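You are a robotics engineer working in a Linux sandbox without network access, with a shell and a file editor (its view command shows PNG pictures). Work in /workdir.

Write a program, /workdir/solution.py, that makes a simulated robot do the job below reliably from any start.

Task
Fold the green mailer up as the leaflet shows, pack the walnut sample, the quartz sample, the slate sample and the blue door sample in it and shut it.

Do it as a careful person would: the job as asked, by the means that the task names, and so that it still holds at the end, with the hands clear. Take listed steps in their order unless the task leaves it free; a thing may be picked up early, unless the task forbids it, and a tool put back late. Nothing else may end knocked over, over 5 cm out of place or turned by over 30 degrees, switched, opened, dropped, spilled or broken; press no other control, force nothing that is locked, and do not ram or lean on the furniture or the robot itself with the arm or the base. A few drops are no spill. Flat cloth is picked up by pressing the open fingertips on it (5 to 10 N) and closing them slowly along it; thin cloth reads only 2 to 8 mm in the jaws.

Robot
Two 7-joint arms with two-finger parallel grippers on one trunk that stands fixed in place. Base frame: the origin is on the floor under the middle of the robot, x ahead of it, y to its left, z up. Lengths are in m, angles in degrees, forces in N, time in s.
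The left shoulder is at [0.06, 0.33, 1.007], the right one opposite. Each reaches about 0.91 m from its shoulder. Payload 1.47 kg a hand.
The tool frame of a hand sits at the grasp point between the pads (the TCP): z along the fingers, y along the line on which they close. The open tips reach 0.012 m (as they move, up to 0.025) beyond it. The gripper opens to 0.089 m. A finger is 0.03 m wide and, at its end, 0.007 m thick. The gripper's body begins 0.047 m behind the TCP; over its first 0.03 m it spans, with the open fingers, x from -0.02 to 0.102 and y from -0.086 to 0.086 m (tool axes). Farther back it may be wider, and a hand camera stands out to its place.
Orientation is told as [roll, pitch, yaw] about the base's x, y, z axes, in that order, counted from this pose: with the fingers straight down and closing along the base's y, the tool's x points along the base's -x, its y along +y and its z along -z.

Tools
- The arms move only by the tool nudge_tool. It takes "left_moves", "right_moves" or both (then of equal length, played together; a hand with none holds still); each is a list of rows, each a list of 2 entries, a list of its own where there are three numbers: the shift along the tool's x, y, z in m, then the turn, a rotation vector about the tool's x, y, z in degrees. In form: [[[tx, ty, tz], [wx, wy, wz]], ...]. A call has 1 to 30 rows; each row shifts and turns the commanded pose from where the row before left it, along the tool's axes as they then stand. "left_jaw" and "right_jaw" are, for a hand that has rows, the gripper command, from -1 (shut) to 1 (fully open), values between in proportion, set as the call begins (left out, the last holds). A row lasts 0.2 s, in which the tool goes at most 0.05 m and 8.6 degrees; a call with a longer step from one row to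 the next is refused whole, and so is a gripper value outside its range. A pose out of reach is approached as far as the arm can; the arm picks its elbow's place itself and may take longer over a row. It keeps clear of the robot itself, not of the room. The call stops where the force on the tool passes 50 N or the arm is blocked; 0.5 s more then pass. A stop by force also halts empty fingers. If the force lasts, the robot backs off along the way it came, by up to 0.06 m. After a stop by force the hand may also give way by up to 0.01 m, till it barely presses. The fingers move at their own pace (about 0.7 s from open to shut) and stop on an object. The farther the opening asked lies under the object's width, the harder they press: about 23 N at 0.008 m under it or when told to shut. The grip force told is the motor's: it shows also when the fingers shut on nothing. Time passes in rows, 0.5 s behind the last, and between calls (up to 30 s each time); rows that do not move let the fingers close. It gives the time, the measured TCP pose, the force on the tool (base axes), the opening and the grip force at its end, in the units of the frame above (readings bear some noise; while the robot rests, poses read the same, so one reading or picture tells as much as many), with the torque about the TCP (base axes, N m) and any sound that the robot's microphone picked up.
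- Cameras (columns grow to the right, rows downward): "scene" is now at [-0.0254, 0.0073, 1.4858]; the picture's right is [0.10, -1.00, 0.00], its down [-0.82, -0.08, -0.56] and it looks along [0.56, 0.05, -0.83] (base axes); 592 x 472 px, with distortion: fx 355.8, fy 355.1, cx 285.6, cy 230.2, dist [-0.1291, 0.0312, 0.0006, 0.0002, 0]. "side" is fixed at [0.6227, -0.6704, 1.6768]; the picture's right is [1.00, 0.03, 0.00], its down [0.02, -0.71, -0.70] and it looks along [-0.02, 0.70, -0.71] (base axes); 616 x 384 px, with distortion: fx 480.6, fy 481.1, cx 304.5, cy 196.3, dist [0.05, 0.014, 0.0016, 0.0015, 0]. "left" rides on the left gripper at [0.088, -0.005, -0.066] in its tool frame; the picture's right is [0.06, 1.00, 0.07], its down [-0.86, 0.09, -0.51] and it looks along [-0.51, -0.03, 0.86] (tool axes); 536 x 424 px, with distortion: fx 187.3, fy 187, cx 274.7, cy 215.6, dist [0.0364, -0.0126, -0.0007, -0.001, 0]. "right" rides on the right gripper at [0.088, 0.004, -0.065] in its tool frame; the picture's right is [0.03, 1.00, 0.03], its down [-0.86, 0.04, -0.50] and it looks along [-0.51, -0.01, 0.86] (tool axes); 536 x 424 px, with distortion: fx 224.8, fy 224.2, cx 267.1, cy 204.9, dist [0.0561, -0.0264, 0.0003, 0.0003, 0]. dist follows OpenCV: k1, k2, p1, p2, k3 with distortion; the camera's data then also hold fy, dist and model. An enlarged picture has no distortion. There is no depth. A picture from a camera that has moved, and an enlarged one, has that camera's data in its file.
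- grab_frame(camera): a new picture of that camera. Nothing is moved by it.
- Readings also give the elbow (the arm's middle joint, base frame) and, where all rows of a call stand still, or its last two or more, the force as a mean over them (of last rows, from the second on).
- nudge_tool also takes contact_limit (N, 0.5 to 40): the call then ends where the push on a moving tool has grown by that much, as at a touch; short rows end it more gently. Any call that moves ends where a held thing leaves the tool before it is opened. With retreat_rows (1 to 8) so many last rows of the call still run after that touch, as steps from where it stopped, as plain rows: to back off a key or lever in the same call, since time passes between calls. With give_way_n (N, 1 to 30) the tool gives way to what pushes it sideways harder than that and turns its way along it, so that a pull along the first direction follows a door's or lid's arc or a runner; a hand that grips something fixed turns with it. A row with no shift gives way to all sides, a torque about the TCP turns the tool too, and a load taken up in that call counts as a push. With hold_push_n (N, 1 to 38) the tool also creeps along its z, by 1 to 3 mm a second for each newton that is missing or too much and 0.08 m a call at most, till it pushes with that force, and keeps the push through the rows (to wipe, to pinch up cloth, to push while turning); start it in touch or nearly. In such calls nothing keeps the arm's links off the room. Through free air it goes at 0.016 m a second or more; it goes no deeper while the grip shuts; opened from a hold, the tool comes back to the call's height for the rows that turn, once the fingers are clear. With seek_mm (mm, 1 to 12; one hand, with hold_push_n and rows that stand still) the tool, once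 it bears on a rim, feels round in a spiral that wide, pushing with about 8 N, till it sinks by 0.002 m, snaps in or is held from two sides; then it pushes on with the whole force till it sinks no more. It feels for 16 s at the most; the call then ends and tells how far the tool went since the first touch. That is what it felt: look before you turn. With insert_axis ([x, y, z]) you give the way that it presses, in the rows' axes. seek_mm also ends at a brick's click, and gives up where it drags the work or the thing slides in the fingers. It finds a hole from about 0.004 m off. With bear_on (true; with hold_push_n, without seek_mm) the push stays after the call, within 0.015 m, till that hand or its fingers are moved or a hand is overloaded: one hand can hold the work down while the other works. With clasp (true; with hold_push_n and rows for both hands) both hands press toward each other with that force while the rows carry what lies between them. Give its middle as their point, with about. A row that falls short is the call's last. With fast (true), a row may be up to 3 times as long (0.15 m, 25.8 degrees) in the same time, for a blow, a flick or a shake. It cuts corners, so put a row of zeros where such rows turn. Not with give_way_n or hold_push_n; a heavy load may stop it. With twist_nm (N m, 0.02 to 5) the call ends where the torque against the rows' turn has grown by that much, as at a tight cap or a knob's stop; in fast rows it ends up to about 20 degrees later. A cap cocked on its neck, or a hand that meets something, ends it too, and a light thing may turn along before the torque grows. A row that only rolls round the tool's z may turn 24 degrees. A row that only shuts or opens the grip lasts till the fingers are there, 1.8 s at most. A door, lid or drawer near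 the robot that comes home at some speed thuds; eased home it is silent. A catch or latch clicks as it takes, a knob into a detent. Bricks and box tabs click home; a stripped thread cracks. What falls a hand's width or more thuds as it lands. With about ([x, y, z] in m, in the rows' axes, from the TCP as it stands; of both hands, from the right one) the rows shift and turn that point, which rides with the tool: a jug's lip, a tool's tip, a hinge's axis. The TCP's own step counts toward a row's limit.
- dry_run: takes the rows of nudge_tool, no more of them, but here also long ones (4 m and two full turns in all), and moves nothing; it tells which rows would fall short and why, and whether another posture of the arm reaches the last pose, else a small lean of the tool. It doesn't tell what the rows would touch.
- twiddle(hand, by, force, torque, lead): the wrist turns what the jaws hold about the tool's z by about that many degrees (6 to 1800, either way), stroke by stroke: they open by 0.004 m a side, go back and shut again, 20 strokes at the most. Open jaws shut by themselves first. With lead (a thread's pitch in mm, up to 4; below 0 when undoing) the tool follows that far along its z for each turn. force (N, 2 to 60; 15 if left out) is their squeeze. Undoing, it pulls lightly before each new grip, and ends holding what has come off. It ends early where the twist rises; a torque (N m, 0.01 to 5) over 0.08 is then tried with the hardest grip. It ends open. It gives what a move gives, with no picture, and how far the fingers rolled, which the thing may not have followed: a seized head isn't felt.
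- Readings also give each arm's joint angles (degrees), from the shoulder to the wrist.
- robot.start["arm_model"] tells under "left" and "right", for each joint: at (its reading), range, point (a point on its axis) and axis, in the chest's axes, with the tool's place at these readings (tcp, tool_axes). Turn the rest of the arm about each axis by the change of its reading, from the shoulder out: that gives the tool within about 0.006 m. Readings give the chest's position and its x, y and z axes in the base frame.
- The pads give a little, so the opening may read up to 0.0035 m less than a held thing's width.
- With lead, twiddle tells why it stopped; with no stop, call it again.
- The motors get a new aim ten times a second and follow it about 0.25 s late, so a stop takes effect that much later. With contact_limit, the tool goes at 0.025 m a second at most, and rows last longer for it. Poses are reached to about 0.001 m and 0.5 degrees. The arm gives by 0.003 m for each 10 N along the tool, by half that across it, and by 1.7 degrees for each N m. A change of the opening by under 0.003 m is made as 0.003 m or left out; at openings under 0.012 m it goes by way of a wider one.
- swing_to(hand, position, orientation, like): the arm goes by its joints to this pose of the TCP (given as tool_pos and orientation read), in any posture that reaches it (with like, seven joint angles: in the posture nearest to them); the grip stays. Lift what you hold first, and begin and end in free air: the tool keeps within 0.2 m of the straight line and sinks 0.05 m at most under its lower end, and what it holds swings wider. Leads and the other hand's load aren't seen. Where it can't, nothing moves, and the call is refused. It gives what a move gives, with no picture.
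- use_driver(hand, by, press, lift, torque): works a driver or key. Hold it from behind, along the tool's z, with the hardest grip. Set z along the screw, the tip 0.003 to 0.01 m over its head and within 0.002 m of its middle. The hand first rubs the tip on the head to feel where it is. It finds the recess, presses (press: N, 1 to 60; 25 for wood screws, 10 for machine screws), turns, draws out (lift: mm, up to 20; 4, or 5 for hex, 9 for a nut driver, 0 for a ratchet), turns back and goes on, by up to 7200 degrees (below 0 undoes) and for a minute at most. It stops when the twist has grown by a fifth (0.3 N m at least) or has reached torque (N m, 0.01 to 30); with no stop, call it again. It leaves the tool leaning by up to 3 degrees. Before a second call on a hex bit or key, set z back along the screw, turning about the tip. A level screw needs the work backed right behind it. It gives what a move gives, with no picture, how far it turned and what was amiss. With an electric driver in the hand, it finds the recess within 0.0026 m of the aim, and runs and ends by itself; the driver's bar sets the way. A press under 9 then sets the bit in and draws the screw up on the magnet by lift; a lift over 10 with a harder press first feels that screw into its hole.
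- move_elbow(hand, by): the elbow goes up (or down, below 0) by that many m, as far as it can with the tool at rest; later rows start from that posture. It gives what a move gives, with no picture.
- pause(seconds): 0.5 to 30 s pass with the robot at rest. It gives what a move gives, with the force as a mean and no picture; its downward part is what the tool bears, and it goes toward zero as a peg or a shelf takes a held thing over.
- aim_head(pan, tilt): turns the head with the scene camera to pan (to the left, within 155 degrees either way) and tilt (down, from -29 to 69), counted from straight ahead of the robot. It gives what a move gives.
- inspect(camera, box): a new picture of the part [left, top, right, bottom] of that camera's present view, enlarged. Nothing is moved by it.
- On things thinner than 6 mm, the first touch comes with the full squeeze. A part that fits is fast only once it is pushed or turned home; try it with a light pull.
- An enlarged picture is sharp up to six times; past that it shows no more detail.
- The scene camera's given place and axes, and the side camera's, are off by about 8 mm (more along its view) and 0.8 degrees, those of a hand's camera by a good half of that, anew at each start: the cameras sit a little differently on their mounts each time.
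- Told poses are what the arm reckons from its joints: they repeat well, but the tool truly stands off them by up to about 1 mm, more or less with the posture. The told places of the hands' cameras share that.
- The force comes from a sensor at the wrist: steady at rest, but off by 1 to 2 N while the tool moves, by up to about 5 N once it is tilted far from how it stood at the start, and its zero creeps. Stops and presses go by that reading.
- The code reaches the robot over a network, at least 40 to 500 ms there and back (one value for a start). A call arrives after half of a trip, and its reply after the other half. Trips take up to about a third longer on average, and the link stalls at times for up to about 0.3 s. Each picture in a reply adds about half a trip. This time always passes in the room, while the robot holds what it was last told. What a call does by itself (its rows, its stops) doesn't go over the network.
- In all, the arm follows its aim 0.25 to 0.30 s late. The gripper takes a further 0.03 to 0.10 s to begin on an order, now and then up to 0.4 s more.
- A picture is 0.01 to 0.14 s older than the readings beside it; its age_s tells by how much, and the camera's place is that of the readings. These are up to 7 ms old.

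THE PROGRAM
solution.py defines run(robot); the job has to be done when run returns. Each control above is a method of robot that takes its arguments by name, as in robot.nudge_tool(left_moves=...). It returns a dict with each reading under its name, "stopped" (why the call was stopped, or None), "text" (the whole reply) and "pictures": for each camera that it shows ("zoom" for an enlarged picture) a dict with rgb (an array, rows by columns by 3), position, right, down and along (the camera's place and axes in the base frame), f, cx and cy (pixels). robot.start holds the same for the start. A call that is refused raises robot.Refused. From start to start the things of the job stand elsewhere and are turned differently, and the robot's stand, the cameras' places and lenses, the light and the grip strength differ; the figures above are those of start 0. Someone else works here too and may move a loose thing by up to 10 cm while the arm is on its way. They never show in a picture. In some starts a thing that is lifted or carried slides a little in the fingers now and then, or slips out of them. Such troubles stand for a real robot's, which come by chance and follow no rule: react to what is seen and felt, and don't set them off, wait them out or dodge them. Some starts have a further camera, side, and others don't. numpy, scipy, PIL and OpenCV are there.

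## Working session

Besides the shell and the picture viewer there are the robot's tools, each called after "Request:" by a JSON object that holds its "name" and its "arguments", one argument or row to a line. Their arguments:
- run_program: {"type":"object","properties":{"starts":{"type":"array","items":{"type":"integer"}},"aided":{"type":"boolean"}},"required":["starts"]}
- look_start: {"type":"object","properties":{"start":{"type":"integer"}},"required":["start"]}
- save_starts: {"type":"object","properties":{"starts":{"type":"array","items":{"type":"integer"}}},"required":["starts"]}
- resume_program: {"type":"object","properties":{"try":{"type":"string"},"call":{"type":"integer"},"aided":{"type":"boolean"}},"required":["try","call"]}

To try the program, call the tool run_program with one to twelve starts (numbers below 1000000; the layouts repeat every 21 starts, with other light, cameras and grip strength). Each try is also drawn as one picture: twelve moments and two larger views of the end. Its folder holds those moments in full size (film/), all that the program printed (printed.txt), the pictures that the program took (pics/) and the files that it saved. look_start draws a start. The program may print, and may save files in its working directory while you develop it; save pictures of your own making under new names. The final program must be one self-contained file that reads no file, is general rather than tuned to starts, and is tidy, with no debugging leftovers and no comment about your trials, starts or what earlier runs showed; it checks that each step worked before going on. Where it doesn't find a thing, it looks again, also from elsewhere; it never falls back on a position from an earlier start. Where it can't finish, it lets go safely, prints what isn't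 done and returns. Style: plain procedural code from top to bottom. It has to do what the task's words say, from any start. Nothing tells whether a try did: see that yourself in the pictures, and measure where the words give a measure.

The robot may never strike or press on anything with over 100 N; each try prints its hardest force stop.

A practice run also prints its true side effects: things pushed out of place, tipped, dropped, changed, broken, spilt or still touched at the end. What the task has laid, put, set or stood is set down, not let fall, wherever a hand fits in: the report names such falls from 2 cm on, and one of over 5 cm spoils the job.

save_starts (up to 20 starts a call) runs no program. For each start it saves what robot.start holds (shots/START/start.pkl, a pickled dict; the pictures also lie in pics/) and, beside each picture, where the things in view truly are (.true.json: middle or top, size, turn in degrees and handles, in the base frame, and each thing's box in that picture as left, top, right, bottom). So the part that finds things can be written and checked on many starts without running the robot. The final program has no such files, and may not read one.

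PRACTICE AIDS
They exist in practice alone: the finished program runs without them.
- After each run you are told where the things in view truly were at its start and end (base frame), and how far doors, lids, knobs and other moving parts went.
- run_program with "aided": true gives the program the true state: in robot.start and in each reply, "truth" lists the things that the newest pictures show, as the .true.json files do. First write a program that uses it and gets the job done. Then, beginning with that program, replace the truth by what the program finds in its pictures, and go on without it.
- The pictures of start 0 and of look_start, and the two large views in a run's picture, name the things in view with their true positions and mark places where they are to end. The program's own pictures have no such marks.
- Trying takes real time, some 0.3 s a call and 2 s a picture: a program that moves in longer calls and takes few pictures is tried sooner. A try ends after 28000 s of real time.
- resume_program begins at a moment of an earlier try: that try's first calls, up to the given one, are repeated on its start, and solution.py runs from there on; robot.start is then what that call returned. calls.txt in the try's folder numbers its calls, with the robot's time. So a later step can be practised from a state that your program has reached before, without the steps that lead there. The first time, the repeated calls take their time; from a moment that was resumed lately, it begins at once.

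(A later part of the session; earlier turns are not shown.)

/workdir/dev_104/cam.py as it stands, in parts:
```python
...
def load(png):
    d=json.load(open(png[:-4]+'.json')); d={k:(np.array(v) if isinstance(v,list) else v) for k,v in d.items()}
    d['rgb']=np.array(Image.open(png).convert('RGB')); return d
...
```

```bash
cd /workdir; cat > chk.py <<'EOF'
import sys,glob,json
from PIL import Image, ImageDraw
ds=[d for r in sys.argv[1:] for d in sorted(glob.glob(f'/workdir/runs/{r}*'))]
W,H=330,262
M=Image.new('RGB',(W*6,H*((len(ds)+1)//2)))
for i,d in enumerate(ds):
    Z=[(f,json.load(open(f))) for f in sorted(glob.glob(d+'/pics/*_zoom.json'))]
    hand=[f for f,j in Z if j['position'][2]<1.35]; head=[f for f,j in Z if j['position'][2]>=1.35]
    print(d[-12:],len(hand),'hand zooms')
    for k,f in enumerate((hand[-2],hand[-1],head[-1])):
        im=Image.open(f[:-4]+'png').convert('RGB').resize((W,H)); ImageDraw.Draw(im).text((3,3),d[-3:]+' '+f[-13:-10],fill='red')
        M.paste(im,((i%2*3+k)*W,i//2*H))
M.save('/tmp/m.png')
EOF
python3 chk.py 105 106
```

```text
105_start644 22 hand zooms
105_start645 21 hand zooms
105_start646 21 hand zooms
105_start647 22 hand zooms
105_start648 21 hand zooms
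105_start649 21 hand zooms
106_start650 20 hand zooms
106_start651 21 hand zooms
106_start652 20 hand zooms
106_start653 21 hand zooms
106_start654 20 hand zooms
106_start655 27 hand zooms
106_start656 19 hand zooms
106_start657 20 hand zooms
```

View /tmp/m.png

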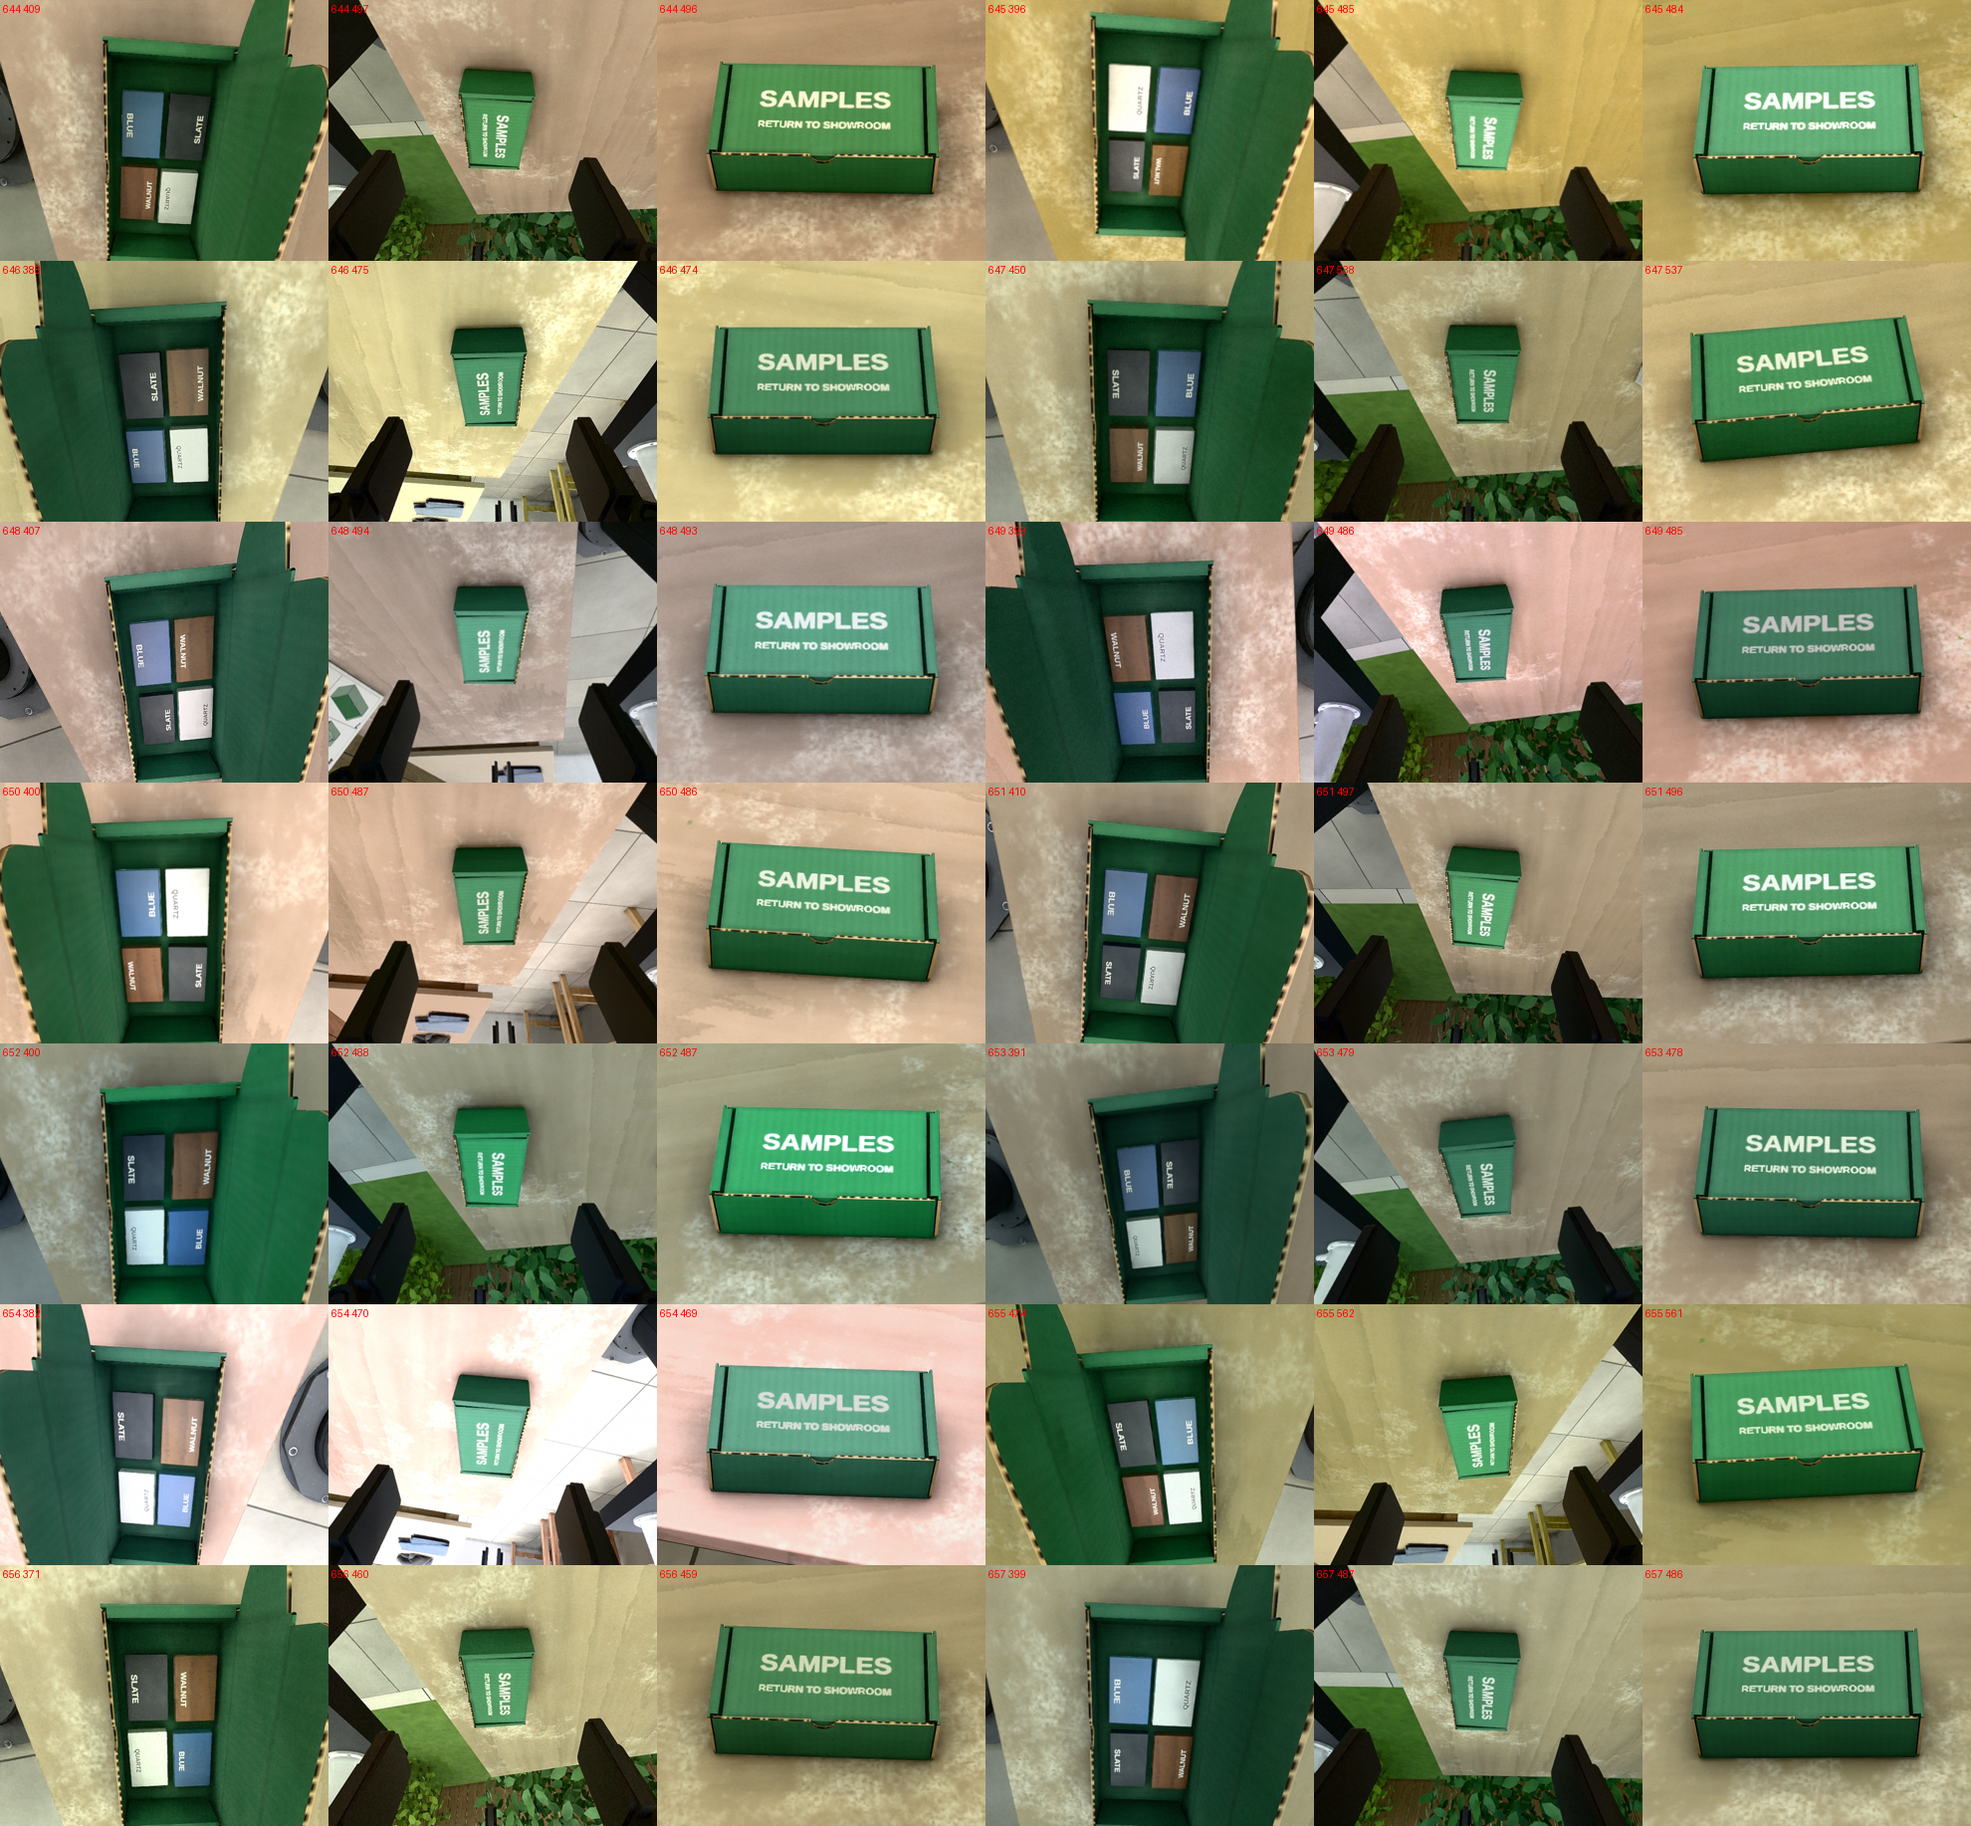

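```bash
cd /workdir && cmp solution.py final_104.py && echo same && wc -l solution.py && ls runs | tail -20 && ls runs/106_start655 && ls runs/106_start655/pics | head -100 && cat runs/106_start655/printed.txt
```

```text
same
1637 solution.py
104_start629
104_start630
104_start631
104_start636
104_start638
104_start643
105_start644
105_start645
105_start646
105_start647
105_start648
105_start649
106_start650
106_start651
106_start652
106_start653
106_start654
106_start655
106_start656
106_start657
calls.txt
film
film.png
pics
printed.txt
solution.py
000_left.json
000_left.png
000_right.json
000_right.png
000_scene.json
000_scene.png
000_side.json
000_side.png
005_scene.json
005_scene.png
006_scene.json
006_scene.png
007_zoom.json
007_zoom.png
015_right.json
015_right.png
016_zoom.json
016_zoom.png
018_zoom.json
018_zoom.png
021_zoom.json
021_zoom.png
023_scene.json
023_scene.png
024_zoom.json
024_zoom.png
025_scene.json
025_scene.png
026_scene.json
026_scene.png
027_zoom.json
027_zoom.png
028_zoom.json
028_zoom.png
029_zoom.json
029_zoom.png
031_zoom.json
031_zoom.png
035_left.json
035_left.png
036_zoom.json
036_zoom.png
049_scene.json
049_scene.png
050_zoom.json
050_zoom.png
051_zoom.json
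051_zoom.png
052_zoom.json
052_zoom.png
054_zoom.json
054_zoom.png
058_zoom.json
058_zoom.png
071_scene.json
071_scene.png
072_zoom.json
072_zoom.png
073_zoom.json
073_zoom.png
074_zoom.json
074_zoom.png
076_zoom.json
076_zoom.png
077_zoom.json
077_zoom.png
088_zoom.json
088_zoom.png
099_zoom.json
099_zoom.png
102_zoom.json
102_zoom.png
104_zoom.json
104_zoom.png
106_zoom.json
106_zoom.png
110_zoom.json
110_zoom.png
112_zoom.json
112_zoom.png
115_zoom.json
115_zoom.png
117_scene.json
117_scene.png
118_zoom.json
118_zoom.png
140_zoom.json
140_zoom.png
158_zoom.json
158_zoom.png
169_zoom.json
169_zoom.png
188_zoom.json
188_zoom.png
199_zoom.json
199_zoom.png
213_left.json
213_left.png
219_zoom.json
219_zoom.png
The mailer is folded, packed and shut.
```

```bash
cd /workdir && cat chk.py && sed -n 1,200p solution.py
```

```text
import sys,glob,json
from PIL import Image, ImageDraw
ds=[d for r in sys.argv[1:] for d in sorted(glob.glob(f'/workdir/runs/{r}*'))]
W,H=330,262
M=Image.new('RGB',(W*6,H*((len(ds)+1)//2)))
for i,d in enumerate(ds):
    Z=[(f,json.load(open(f))) for f in sorted(glob.glob(d+'/pics/*_zoom.json'))]
    hand=[f for f,j in Z if j['position'][2]<1.35]; head=[f for f,j in Z if j['position'][2]>=1.35]
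    print(d[-12:],len(hand),'hand zooms')
    for k,f in enumerate((hand[-2],hand[-1],head[-1])):
        im=Image.open(f[:-4]+'png').convert('RGB').resize((W,H)); ImageDraw.Draw(im).text((3,3),d[-3:]+' '+f[-13:-10],fill='red')
        M.paste(im,((i%2*3+k)*W,i//2*H))
M.save('/tmp/m.png')
"""Folds the green mailer, packs the four samples in it and shuts it.

Lengths are in mm, angles in degrees. A pose is the point of the shut fingertips and the tool's axes.
The mailer's frame has its origin on the table under the middle of its floor: u to the right, v toward the lid, z up.
The card springs back, so each crease is folded well beyond square and held there.
"""
import cv2
import numpy as np
from scipy import ndimage
from scipy.spatial.transform import Rotation

HANDS = ("left", "right")
SIDE = {"left": -1, "right": 1}
OTHER = {"left": "right", "right": "left"}
SHUT = dict.fromkeys(HANDS, 0)
DOWN = np.diag([-1.0, 1.0, -1.0])
UP = np.array([0.0, 0.0, 1.0])
TIP = 24.5
G = {}


class Unfinished(Exception):
    """The job can't go on."""


class Hindered(Exception):
    """A step met something unplanned and has to begin again."""


def unit(a):
    a = np.asarray(a, float)
    return a / np.linalg.norm(a)


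def rot(axis, degrees):
    x, y, z = unit(axis)
    k = np.array([[0, -z, y], [z, 0, -x], [-y, x, 0]])
    a = np.radians(degrees)
    return np.eye(3) + np.sin(a) * k + (1 - np.cos(a)) * k @ k


def sin(degrees):
    return np.sin(np.radians(degrees))


def cos(degrees):
    return np.cos(np.radians(degrees))


def wrap(degrees, period=360):
    return (degrees + period / 2) % period - period / 2


def tool(heading, pitch=0.0, roll=0.0):
    """Fingers down, camera toward heading; the body leans toward the camera by pitch and to its left by roll."""
    return rot(UP, heading) @ rot([0, 1, 0], pitch) @ rot([1, 0, 0], -roll) @ np.diag([1.0, -1.0, -1.0])


def at(u, v, z, axes):
    """A fingertip pose given in the mailer's frame."""
    turn = rot(UP, G["yaw"])
    return G["origin"] + turn @ np.array([u, v, z], float), turn @ axes


def local(point):
    return rot(UP, -G["yaw"]) @ (point - G["origin"])


def measured(hand):
    axes = Rotation.from_euler("xyz", G["reply"][hand + "_orientation"], degrees=True).as_matrix() @ DOWN
    return 1000 * np.array(G["reply"][hand + "_tool_pos"]) + TIP * axes[:, 2], axes


def force(hand):
    return np.array(G["reply"][hand + "_ft_force"], float)


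def shifted(hand, by):
    point, axes = G["aim"][hand]
    return point + np.asarray(by, float), axes


def move(paths, step=35.0, turn=8.0, jaws=None, wait=0, **options):
    """Takes each hand's fingertip through its list of poses. True if the move was stopped."""
    paths = {h: p if isinstance(p, list) else [p] for h, p in paths.items()}
    poses = {h: [G["aim"][h]] for h in paths}
    for i in range(max(len(p) for p in paths.values())):
        legs = {}
        for h, path in paths.items():
            (a, first), (b, last) = poses[h][-1], path[min(i, len(path) - 1)]
            legs[h] = a, first, b - a, Rotation.from_matrix(first.T @ last).as_rotvec()
        rows = max(max(np.linalg.norm(d) / step, np.degrees(np.linalg.norm(w)) / turn) for _, _, d, w in legs.values())
        rows = max(1, int(np.ceil(rows - 1e-6)))
        for h, (a, first, d, w) in legs.items():
            poses[h] += [(a + d * k / rows, first @ Rotation.from_rotvec(w * k / rows).as_matrix()) for k in range(1, rows + 1)]
    for h in poses:
        poses[h] += poses[h][-1:] * wait
    for begin in range(0, len(poses[h]) - 1, 30):
        args = dict(options)
        for h in poses:
            part = [(p - TIP * axes[:, 2], axes) for p, axes in poses[h][begin:begin + 31]]
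            args[h + "_moves"] = [[(ra.T @ (b - a) / 1000).tolist(), Rotation.from_matrix(ra.T @ rb).as_rotvec(degrees=True).tolist()]
                                  for (a, ra), (b, rb) in zip(part, part[1:])]
            if jaws and h in jaws:
                args[h + "_jaw"] = float(np.clip(jaws[h] / 44.4 - 1, -1, 1))
            G["aim"][h] = poses[h][begin:begin + 31][-1]
        G["reply"] = G["robot"].nudge_tool(**args)
        G["click"] |= "heard: click" in G["reply"]["text"]
        if G["reply"]["stopped"] or "out of reach" in G["reply"]["text"]:
            G["aim"] = {h: measured(h) for h in HANDS}
            return True
    return False


def go(paths, **options):
    """A move that nothing should stop."""
    if move(paths, **options):
        raise Hindered(G["reply"]["stopped"] or "a pose is out of reach")


def opening(hand):
    return 1000 * G["reply"][hand + "_width"]


def pause(seconds):
    G["reply"] = G["robot"].pause(seconds=seconds)


def swing(hand, pose, like):
    point, axes = pose
    G["reply"] = G["robot"].swing_to(hand=hand, position=((point - TIP * axes[:, 2]) / 1000).tolist(), like=[float(q) for q in like],
                                     orientation=Rotation.from_matrix(axes @ DOWN).as_euler("xyz", degrees=True).tolist())
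    G["aim"][hand] = measured(hand) if G["reply"]["stopped"] else pose


def begin(robot):
    G.clear()
    G.update(robot=robot, reply=robot.start, lens={}, gains={}, folds={}, click=False, mirages=[], holder=None, origin=np.array([550.0, 0.0, 740.0]), yaw=-90.0)
    G["mount"] = {name: np.zeros(6) for name in ("scene", *HANDS)}
    G["aim"] = {h: measured(h) for h in HANDS}


def mirrored(points):
    return points + [(-u, v) for u, v in points[::-1]]


CARD = 3.0
# Panel: parent, a point of its crease, the way it folds, and its outline on the flat blank.
PANELS = {
    "base": (None, None, None, mirrored([(98.3, -51.4), (98.3, 51.4)])),
    "front": ("base", (0, -51.4), (-1, 0), mirrored([(4, -98), (9, -102), (11, -108.5), (95, -108.5), (95, -51.4)])),
    "back": ("base", (0, 51.4), (1, 0), mirrored([(95, 51.4), (95, 109.5)])),
    "lid": ("back", (0, 109.5), (1, 0), mirrored([(87, 109.5), (87, 209.2)])),
    "tuck": ("lid", (0, 209.2), (1, 0), mirrored([(81, 209.2), (81, 238.5), (78, 249.5), (70, 257.5), (59, 260.5)])),
}
for name, s in SIDE.items():
    for part, parent, u, outline in (
            (" outer", "base", 98.3, [(98.3, -53), (156.1, -53), (156.1, 53), (98.3, 53)]),
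            (" top", name + " outer", 156.1, [(156.1, -49.3), (163.1, -49.3), (163.1, 49.3), (156.1, 49.3)]),
            (" inner", name + " top", 163.1, [(163.1, -49.3), (219.4, -46), (219.4, 46), (163.1, 49.3)]),
            (" front ear", "front", 95, [(95, -107.5), (116, -106), (140, -92), (140, -59), (136, -55), (95, -55)]),
            (" back ear", "back", 95, [(95, 55), (136, 55), (140, 59), (140, 92), (116, 106), (95, 107.5)]),
            (" wing", "lid", 87, [(87, 112.5), (95, 114), (105, 121), (115, 129), (125, 140), (136, 155), (136, 185), (87, 202)])):
        PANELS[name + part] = parent, (s * u, 0), (0, -s), [(s * a, b) for a, b in outline[::s]]


def panel_pose(name, folds):
    """Rotation and shift that take a panel from the flat blank to where the given folds put it."""
    parent, point, axis, _ = PANELS[name]
    if parent is None:
        return np.eye(3), np.zeros(3)
    outer, shift = panel_pose(parent, folds)
    turn, point = rot([*axis, 0], folds.get(name, 0)), np.array([*point, CARD / 2])
    return outer @ turn, shift + outer @ (point - turn @ point)


def within(outline, points):
    inside = np.zeros(points.shape[:-1], bool)
    x, y = points[..., 0], points[..., 1]
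    for (a, b), (c, d) in zip(outline, outline[1:] + outline[:1]):
        if b != d:
            inside ^= ((b > y) != (d > y)) & (x < a + (y - b) * (c - a) / (d - b))
    return inside


FINGERS = np.array([(x, s * np.interp(d, [0, 2, 7, 8, 40, 49, 56], [4.8, 6.4, 6.8, 13, 13, 21.5, 33]), -d)
                    for d in range(57) for x in (-15, -7, 0, 7, 15) for s in (-1, 0, 1)])


def against(name, folds, u, v, axes, gap=0.0, inner=False):
    """The pose at which the shut fingers, their tip level with (u, v) of the blank, touch a panel's outer or inner face."""
    turn, shift = panel_pose(name, folds)
    points = FINGERS @ (turn.T @ axes).T + [u, v, 0]
    depths = points[within(PANELS[name][3], points), 2]
    depth = CARD + gap - depths.min() if inner else -gap - depths.max()
    return at(*(turn @ [u, v, depth] + shift), axes)


def lowest(axes):
    """How far the shut fingers reach below their tip's middle."""
```

```bash
cd /workdir && python3 - <<'E'
import glob,json
from PIL import Image, ImageDraw
d='runs/106_start655'
Z=[(f,json.load(open(f))) for f in sorted(glob.glob(d+'/pics/*_zoom.json'))]
hand=[f for f,j in Z if j['position'][2]<1.35]
W,H=280,222
M=Image.new('RGB',(W*7,H*4))
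for k,f in enumerate(hand):
    im=Image.open(f[:-4]+'png').convert('RGB').resize((W,H)); ImageDraw.Draw(im).text((3,3),f[-13:-10],fill='red')
    M.paste(im,(k%7*W,k//7*H))
M.save('/tmp/m655.png')
E
sed -n 1,120p runs/106_start655/calls.txt | cut -c1-170
```

```text
1 4.2 s swing_to
2 7.0 s swing_to
3 8.2 s aim_head
4 8.3 s grab_frame
5 8.3 s grab_frame
6 9.2 s inspect
7 12.9 s nudge_tool
8 17.0 s nudge_tool
9 18.4 s nudge_tool
10 20.4 s swing_to
11 25.4 s nudge_tool
12 25.4 s grab_frame
13 25.5 s inspect
14 28.9 s nudge_tool
15 29.1 s inspect
16 32.5 s nudge_tool
17 32.5 s inspect
18 34.8 s swing_to
19 34.9 s grab_frame
20 35.8 s inspect
21 37.8 s grab_frame
22 40.5 s grab_frame
23 44.2 s inspect
24 45.4 s inspect
25 46.6 s inspect
26 47.7 s inspect
27 51.7 s swing_to
28 53.5 s nudge_tool
29 53.5 s grab_frame
30 53.6 s inspect
31 61.1 s nudge_tool
32 62.7 s nudge_tool
33 63.9 s nudge_tool
34 66.9 s nudge_tool
35 68.7 s nudge_tool
36 69.7 s nudge_tool
37 70.9 s nudge_tool
38 72.2 s nudge_tool
39 74.5 s swing_to
40 74.5 s grab_frame
41 78.0 s inspect
42 79.1 s inspect
43 80.3 s inspect
44 81.5 s inspect
45 85.2 s swing_to
46 86.2 s nudge_tool
47 86.3 s inspect
48 89.3 s nudge_tool
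49 90.9 s nudge_tool
50 92.1 s nudge_tool
51 96.8 s nudge_tool
52 98.6 s nudge_tool
53 99.6 s nudge_tool
54 100.8 s nudge_tool
55 102.2 s nudge_tool
56 104.9 s swing_to
57 104.9 s grab_frame
58 108.5 s inspect
59 109.6 s inspect
60 110.8 s inspect
61 112.0 s inspect
62 113.1 s inspect
63 117.6 s swing_to
64 119.6 s swing_to
65 122.0 s nudge_tool
66 123.4 s nudge_tool
67 133.3 s nudge_tool
68 134.7 s nudge_tool
69 137.5 s swing_to
70 139.7 s swing_to
71 139.8 s inspect
72 143.7 s swing_to
73 146.2 s swing_to
74 148.6 s nudge_tool
75 150.0 s nudge_tool
76 154.7 s nudge_tool
77 155.9 s nudge_tool
78 157.9 s swing_to
79 160.0 s swing_to
80 160.1 s inspect
81 165.4 s nudge_tool
82 165.4 s inspect
83 168.9 s nudge_tool
84 168.9 s inspect
85 172.3 s nudge_tool
86 172.4 s inspect
87 175.2 s swing_to
88 180.2 s nudge_tool
89 180.2 s inspect
90 183.7 s nudge_tool
91 183.7 s inspect
92 187.1 s nudge_tool
93 187.2 s inspect
94 189.7 s swing_to
95 189.8 s grab_frame
96 190.8 s inspect
97 199.2 s swing_to
98 204.6 s nudge_tool
99 206.6 s nudge_tool
100 207.7 s nudge_tool
101 210.7 s nudge_tool
102 211.9 s nudge_tool
103 213.4 s nudge_tool
104 214.4 s nudge_tool
105 215.4 s nudge_tool
106 216.4 s nudge_tool
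107 217.2 s nudge_tool
108 223.8 s nudge_tool
109 225.0 s nudge_tool
110 228.8 s nudge_tool
111 230.4 s nudge_tool
112 236.1 s nudge_tool
113 241.2 s swing_to
114 241.3 s inspect
115 246.2 s nudge_tool
116 247.4 s nudge_tool
117 249.0 s nudge_tool
118 250.0 s nudge_tool
119 250.9 s nudge_tool
120 251.9 s nudge_tool
```

View /tmp/m655.png

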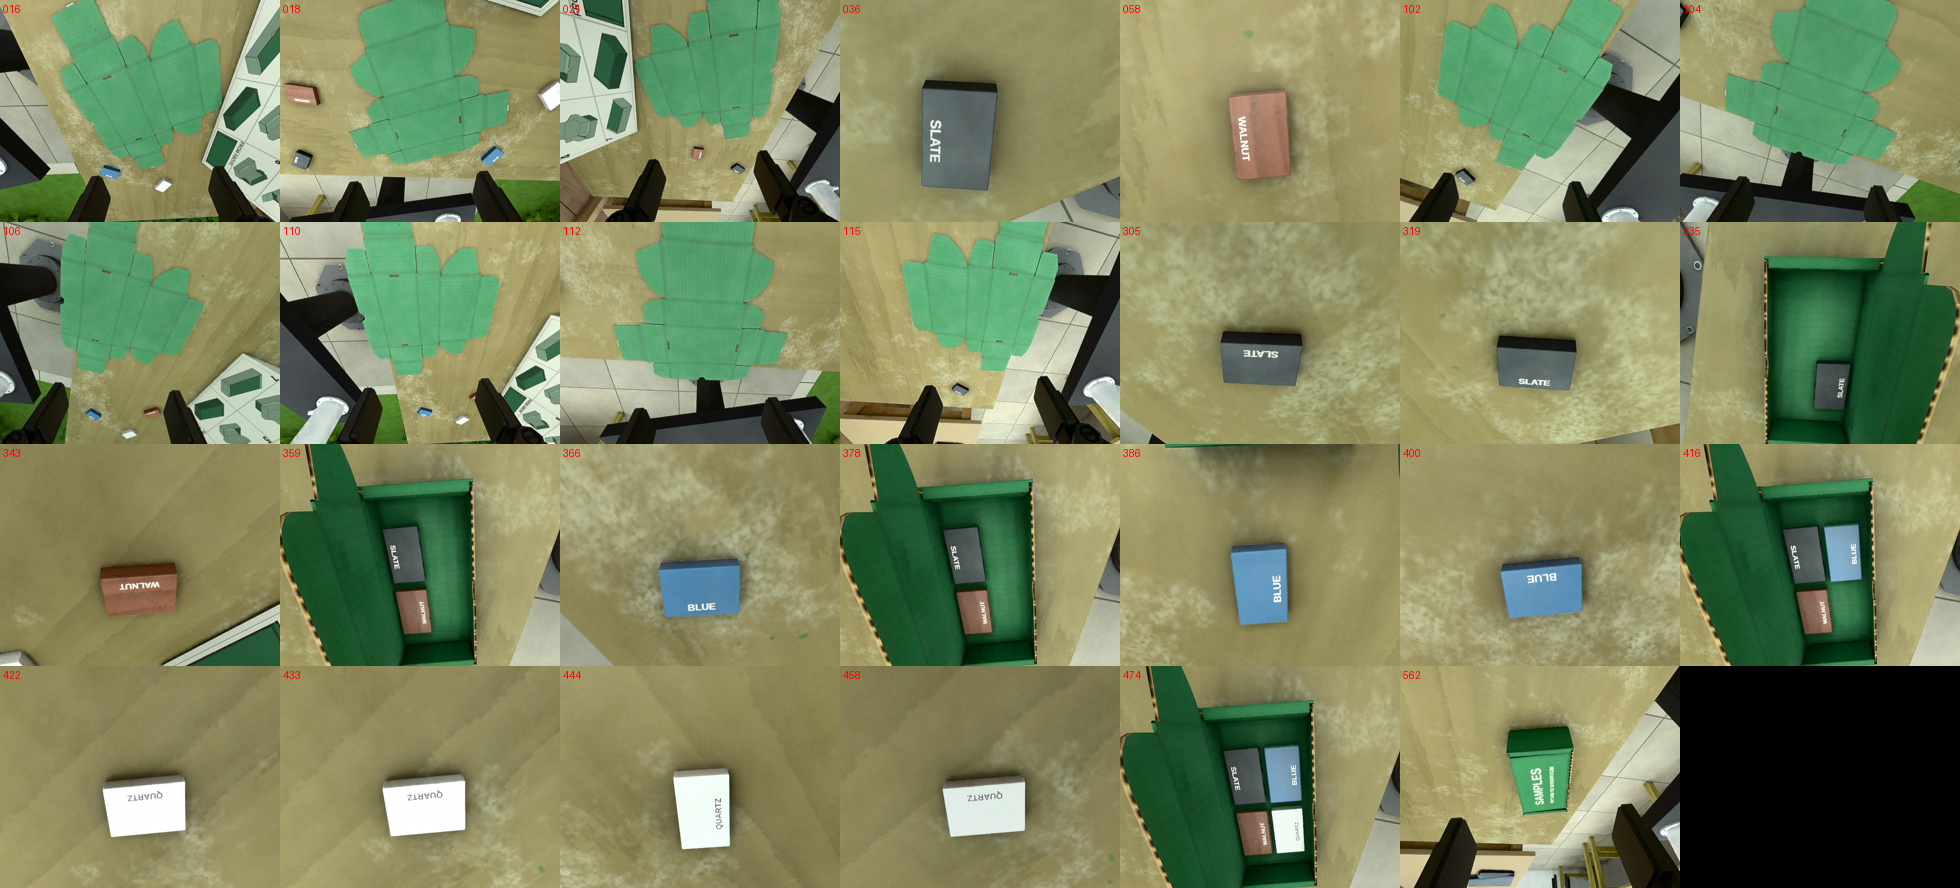

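```bash
cd /workdir && grep -n "^def " solution.py | sed -n 1,200p | awk -F'[:( ]' '{printf "%s:%s ", $1, $3}'; echo; n=$(grep -n "^def pick" solution.py | head -1 | cut -d: -f1); sed -n "${n},$((n+260))p" solution.py
```

```text
30:unit 35:rot 42:sin 46:cos 50:wrap 54:tool 59:at 65:local 69:measured 74:force 78:shifted 83:move 115:go 121:opening 125:pause 129:swing 136:begin 143:mirrored 167:panel_pose 177:within 190:against 199:lowest 219:picture 226:project 238:read 243:shown 247:grid 254:grab 260:zoom 273:green 281:balance 287:shows_green 291:tones 301:placed 306:spot_mailer 327:rims 343:covered 356:rim_profiles 379:rim_matches 392:fit_mailer 426:scan_crease 441:line_strength 451:find_edge 462:on_table 467:table_place 471:find_ends 480:leaflet_points 485:find_leaflet 503:block_scores 523:find_blocks 543:shoulder 547:wrist_turn 554:stretch 561:reachable 565:reach 578:rest 585:mailer_points 589:turn_head 595:locate 614:open_top 630:best_block 640:table_view 649:doubted 653:find_samples 673:feel_table 693:calibrate 717:survey 730:upright 737:shortening 742:grip_pose 746:obstacles 755:clashes 762:hovering 769:grips 784:pick 811:lower 817:release 822:route 838:lay_down 847:in_the_way 859:parking 875:packable 880:draw_near 906:put_aside 920:clear_table 937:work_line 941:turning_spot 945:folding_spot 949:corner_pose 958:cage_room 965:next_stroke 985:slide 1006:drag 1022:in_middle 1026:bring_to_edge 1043:lay_out 1057:sided 1062:aside 1066:hold 1080:let_go 1085:pinch_front 1096:leave_front 1104:steady 1113:sideways 1118:behind_tuck 1122:near_hand 1127:start_back 1154:front_stands 1158:fold_front 1192:work_spot 1198:at_spot 1202:bring_to_spot 1211:finish_back 1237:fold_ears 1269:behind_wing 1274:roll_side 1344:look_inside 1359:in_tray 1364:free_slot 1377:fetch 1412:pull_inward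 1427:tidy_tray 1438:pack 1459:crease_tuck 1483:crease_wing 1497:lid_overhangs 1501:view_lid 1516:shut_lid 1572:back_off 1586:untangle 1594:work 1623:run 
def pick(sample, hand, heading, pitch, width):
    """Looks at a sample from close by and closes the hand on it. Gives its place and the hand's heading, or None."""
    place, before = sample
    hover = hovering(hand, grip_pose(place, tool(heading, pitch), width))
    try:
        reach(hand, hover)
    except Hindered:
        return None
    move({hand: hover}, jaws={hand: 89}, wait=1)
    pic = zoom(hand, place[None], 90)
    score, place, yaw = best_block(pic, place, 45)
    heading += wrap(yaw - before, 180)
    point, axes = grip_pose(place, tool(heading, pitch), width)
    if score < CLEAR:
        G["mirages"].append(sample[0])
    if score < CLEAR or abs(wrist_turn(hand, (point, axes))[1]) > 165:
        return None
    if not move({hand: (point + 22 * UP, axes)}, step=20, jaws={hand: width + 26}, wait=2):
        if not move({hand: (point, axes)}, step=5, contact_limit=5):
            move({hand: (point, axes)}, jaws={hand: width - 15})
            if abs(opening(hand) - width + 1) < 4:
                return place, heading
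    move({hand: G["aim"][hand]}, jaws={hand: width + 26})
    move({hand: [shifted(hand, [0, 0, 25]), hover]}, step=20)
    return None


def lower(hand, pose):
    """Lowers the held sample from over a pose until it stands. Gives how far above the pose that is."""
    move({hand: (pose[0] - 5 * UP, pose[1])}, step=2.5, contact_limit=3)
    return measured(hand)[0][2] - pose[0][2]


def release(hand, gap):
    move({hand: G["aim"][hand]}, jaws={hand: gap})
    move({hand: shifted(hand, [0, 0, 20])}, step=7)


def route(hand, start, heading, end, pitch, width, points):
    """Poses that carry a sample low over the table from one place to another, clear of these points and of the edge."""
    def pose(place):
        turn = wrist_turn(hand, (place, DOWN))[0] - wrist_turn(hand, (start, DOWN))[0]
        return grip_pose(place + CARRY * UP, tool(heading - SIDE[hand] * turn, pitch), width)

    def cost(via):
        way = np.vstack([np.linspace(start, via, 8), np.linspace(via, end, 8)])
        length = np.linalg.norm(via - start) + np.linalg.norm(via - end)
        hits = sum(clashes(pose(place), width + 20, points) for place in way) + 20 * (not reachable(hand, pose(via)))
        return length + 100 * hits + 20 * max(0, 110 - table_place(via)[0])

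    via = min(grid((start + end) / 2, 0, (200, 200), 50).reshape(-1, 3), key=cost)
    return [pose(place) for place in (start, via, end)]


def lay_down(hand, heading, place, pitch, width, way):
    """Carries the held sample along a way and puts it on the table."""
    down = grip_pose(place, tool(heading, pitch), width)
    if not move({hand: way + [(down[0] + CARRY * UP, down[1]), (down[0] + 8 * UP, down[1])]}, step=30, wait=1):
        lower(hand, down)
    release(hand, width + 22)
    move({hand: shifted(hand, 10 * UP - 80 * G["aim"][hand][1][:, 2])})


def in_the_way(points):
    """How far samples at these points would reach into the room that sliding, turning and folding the blank take."""
    start, spot = at(*MIDDLE, 0, DOWN)[0], turning_spot()
    depth = 310 - np.linalg.norm(points - spot, axis=1)
    for share in np.linspace(0.1, 1, 10):
        u, v, _ = ((points - G["origin"] - share * (spot - start)) @ rot(UP, G["yaw"])).T
        for half, front, back in ((222, -53, 53), (140, -109, 200), (81, 0, 261)):
            depth = np.maximum(depth, 35 + 30 * share - np.hypot(np.maximum(abs(u) - half, 0), v - np.clip(v, front, back)))
    ahead, aside, _ = (points - folding_spot()).T
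    return np.max([depth, np.minimum(450 - abs(aside), 80 - abs(ahead + 10)), np.minimum(190 - abs(aside), 330 - ahead)], axis=0)


def parking(sample, grip, others):
    """The nearest place and heading at which a gripped sample is out of the way and can later be taken for packing."""
    (place, yaw), (_, hand, heading, pitch, width) = sample, grip
    spots = on_table(np.arange(110, 480, 15.0), np.arange(G["ends"][0] + 70, G["ends"][1] - 70, 15)[:, None]).reshape(-1, 3)
    points = obstacles(others)
    crowding = np.maximum(0, 85 - np.linalg.norm(spots[:, None] - points, axis=2).min(1))
    cost = np.linalg.norm(spots - place, axis=1) + 0.5 * np.linalg.norm(spots - folding_spot(), axis=1)
    cost += 20 * (np.maximum(0, in_the_way(spots) + 20) + crowding) + 2000 * (abs(spots[:, 1]) > 1.05 * spots[:, 0])
    for spot in spots[cost.argsort()]:
        for turn in (0, 40, -40):
            pose = grip_pose(spot, tool(heading + turn, pitch), width)
            if reachable(hand, pose) and not clashes(pose, width, points) and packable((spot + [25, 0, 0], yaw + turn), points):
                return spot, heading + turn
    raise Unfinished("there is no room to put a sample aside")


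def packable(sample, points):
    hand = "left" if sample[0][1] > folding_spot()[1] else "right"
    return all(any(grip[0] < 150 for grip in grips(sample, [hand], SAMPLE[:1], [pitch], points)) for pitch in (0, 18))


def draw_near(sample, points):
    """Presses a fingertip on a sample that is too far off to be gripped and draws it closer. False if nothing was felt."""
    place, yaw = sample
    hand = "left" if place[1] > 0 else "right"
    away = unit((place - shoulder(hand)) * [1, 1, 0])
    axes = tool(np.degrees(np.arctan2(away[1], away[0])), -55)
    tips = grid(place + SAMPLE[2] * UP + 15 * axes[:, 0], yaw, (28, 18), 2).reshape(-1, 3)
    within_reach = [tip for tip in tips if stretch(hand, (tip, axes)) < STRAIGHT_ARM]
    if not within_reach:
        if doubted(place):
            raise Unfinished("a sample is out of reach")
        G["mirages"].append(place)
        return False
    tip = min(within_reach, key=lambda tip: np.linalg.norm(tip - tips.mean(0)) + 10 * clashes((tip, axes), 0, points))
    reach(hand, (tip - 70 * away + 90 * UP, axes))
    blocked = move({hand: (tip - 3 * away + 30 * UP, axes)}, step=15, jaws={hand: 0}, wait=2)
    felt = not blocked and move({hand: [(tip + 5 * UP, axes), (tip - 8 * UP, axes)]}, step=3, contact_limit=3)
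    if felt:
        move({hand: [shifted(hand, -2 * UP), shifted(hand, -2 * UP - 70 * away)]}, step=6, wait=1)
    else:
        G["mirages"].append(place)
    move({hand: [shifted(hand, 20 * UP), shifted(hand, 120 * UP - 80 * away)]}, step=20)
    rest(hand)
    return felt


def put_aside(sample, others, attempt):
    choices = grips(sample, HANDS, SAMPLE[:2], (0, -15, -30, -45), obstacles(others))
    if not choices:
        return draw_near(sample, obstacles(others))
    choices = [grip for grip in choices if grip[0] < choices[0][0] + 60]
    _, hand, heading, pitch, width = grip = choices[attempt % len(choices)]
    spot, last = parking(sample, grip, others)
    taken = pick(sample, hand, heading, pitch, width)
    if taken:
        lay_down(hand, last, spot, pitch, width, route(hand, *taken, spot, pitch, width, obstacles(others))[:-1])
    rest(hand)
    return bool(taken)


def clear_table():
    """Puts aside each sample that lies in the way of the blank, or so far off that the arm would later brush the lid."""
    misses = 0
    for _ in range(16):
        samples = G["samples"] = find_samples(4)
        places = np.array([place for place, _ in samples]).reshape(-1, 3)
        far = np.min([np.linalg.norm(places - shoulder(hand), axis=1) for hand in HANDS], axis=0) > 790
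        misplaced = np.flatnonzero(far | (in_the_way(places) > 0))
        if not len(misplaced):
            return
        first = max(misplaced, key=lambda i: abs(places[i, 1]))
        misses = 0 if put_aside(samples.pop(first), samples, misses // 2) else misses + 1
    raise Unfinished("a sample stays in the way of the blank")


# ---------------------------------------------------------------- bringing the blank to the table's edge

def work_line():
    return np.clip(0.3 * np.mean(G["ends"]), -50, 50)


def turning_spot():
    return on_table(145, work_line() - 110 * sin(G["square"]))


def folding_spot():
    return np.array([np.clip(G["edge"] + 150, 520, 575), work_line(), G["origin"][2]])


def corner_pose(hand, corner, middle, yaw, z=0.0, heading=90):
    """A fingertip on the table in a corner of a blank that lies so. Far out, it leans toward the shoulder."""
    turn = rot(UP, yaw)
    point = middle + turn @ [corner[0] - MIDDLE[0], corner[1] - MIDDLE[1], z]
    away = (point - shoulder(hand)) * [1, 1, 0]
    lean = np.interp(np.linalg.norm(away), [660, 780], [0, 22]) * (unit(away) @ turn[:, 0])
    return point + 5 * abs(sin(lean)) * UP, turn @ rot([0, 1, 0], -lean) @ tool(heading)


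def cage_room(cage, middle, yaw, points, overhang):
    """The least room that the fingertips in a cage have: to the table's edge, the arms' reach, each other and the points."""
    poses = [corner_pose(hand, corner, middle, yaw) for hand, corner in zip(HANDS, cage)]
    return min(min(table_place(pose[0])[0] + overhang, ARM - stretch(hand, pose), np.linalg.norm(points - pose[0], axis=1).min() - 30,
                   (poses[0][0] - poses[1][0])[1] - 170) for hand, pose in zip(HANDS, poses))


def next_stroke(goal, points):
    """The cage to use now and the pose to bring the blank to with it, on the best way to a goal. None if no cage fits."""
    here = at(*MIDDLE, 0, DOWN)[0], G["yaw"]
    places = grid(turning_spot(), G["square"], (50, 25), 25)[:, ::2].reshape(-1, 3)
    poses = [here, goal] + [(place, G["yaw"] + turn) for turn in range(0, 360, 10) for place in places]
    room = np.array([[cage_room(cage, *pose, points, 60 if i < 2 else -15) for i, pose in enumerate(poses)] for cage in CAGES])
    if room[:, 0].max() < 0:
        return None
    tight = np.exp(-np.maximum(room, -100) / 10) + 20 * (room < 0)
    tight += [max(0, 250 - np.linalg.norm(points - place, axis=1).min()) / 20 + np.linalg.norm(place - goal[0]) / 1000 for place, _ in poses]
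    to_go = np.where(np.arange(len(poses)) == 1, 0, np.inf)
    for _ in range(6):
        to_go = np.minimum(to_go, (tight + 1 + (tight + to_go).min(1, keepdims=True)).min(0))
    to_go[0] = np.inf
    if not in_middle():
        to_go[:2] = to_go[2 + len(places):] = np.inf
    cage, pose = np.unravel_index((tight[:, :1] + tight + to_go).argmin(), tight.shape)
    return CAGES[cage], *poses[pose]


def slide(cage, middle, yaw):
    """Sets the two fingertips in a cage and slides the blank to a pose."""
    start, turn, paths = at(*MIDDLE, 0, DOWN)[0], wrap(yaw - G["yaw"]), {}
    beyond = middle + 5 * unit(middle - start)
    for hand, corner in zip(HANDS, cage):
        halfway = corner_pose(hand, corner, (start + middle) / 2, G["yaw"] + turn / 2)
        heading = 90 if abs(wrist_turn(hand, halfway)[1]) < 90 else -90
        low = -1.8 if table_place(at(*corner, 0, DOWN)[0])[0] > -5 else 1
        keys = [(0, 75), (0, 8)] + [(share, low) for share in np.linspace(0, 1, 3 + int(abs(turn) / 4))]
        paths[hand] = [corner_pose(hand, corner, start + share * (beyond - start), G["yaw"] + share * turn, z, heading) for share, z in keys]
        reach(hand, paths[hand][0])
    blocked = any(move({h: paths[h][key] for h in HANDS}, step=step, jaws=SHUT, wait=1) for key, step in ((1, 18), (2, 4)))
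    # A fingertip that judders on the table ends the move early, so the stroke is taken up again from there.
    for _ in range(0 if blocked else 6):
        passed = min(range(2, len(keys) - 1), key=lambda key: sum(np.linalg.norm(paths[h][key][0] - G["aim"][h][0]) for h in HANDS))
        if not move({h: paths[h][passed + 1:] for h in HANDS}, step=15, wait=1, contact_limit=24):
            break
    move({h: [shifted(h, [0, 0, 10]), shifted(h, [0, 0, 75])] for h in HANDS})
    G["origin"], G["yaw"] = middle - rot(UP, yaw) @ [*MIDDLE, 0], wrap(yaw)


def drag():
    """Presses one fingertip on the blank and draws it part of the way to the turning spot."""
    start = at(*MIDDLE, CARD, DOWN)[0]
    way = (turning_spot() - start) * [1, 1, 0]
    way *= min(1, 90 / np.linalg.norm(way))
    point = min((at(0, v, CARD, DOWN)[0] - 0.2 * way for v in (0, 160)), key=lambda p: np.linalg.norm(p - turning_spot()))
    hand = "left" if point[1] > 0 else "right"
    axes = upright(hand, point)
    point += lowest(axes) * UP
    reach(hand, (point + 75 * UP, axes))
    if not move({hand: [(point + z * UP, axes) for z in (50, 30, 15, 6, 0, -4, -4)]}, jaws={hand: 0}):
        move({hand: (point + way - 4 * UP, axes)}, step=20)
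    move({hand: [shifted(hand, [0, 0, 10]), shifted(hand, [0, 0, 75])]})
    G["origin"] = G["origin"] + 0.7 * way


def in_middle():
    return np.linalg.norm(at(*MIDDLE, 0, DOWN)[0] - turning_spot()) < 85


def bring_to_edge():
    """Turns the blank square to the table, with its front wall over the edge."""
    for _ in range(20):
        goal = on_table(56 + MIDDLE[1], table_place(turning_spot())[1]), G["square"] - 90
        short, aside, _ = table_place(goal[0]) - table_place(at(*MIDDLE, 0, DOWN)[0])
        if abs(wrap(goal[1] - G["yaw"])) < 3.5 and abs(short) < 6 and abs(aside) < 20:
            return
        stroke = next_stroke(goal, obstacles(G["samples"]))
        if stroke:
            slide(*stroke)
        else:
            drag()
        rest(*HANDS)
        locate()
    raise Unfinished("the blank doesn't come to the table's edge")


def lay_out():
    """Finds everything, clears the room that the work needs and brings the blank to the table's edge."""
```

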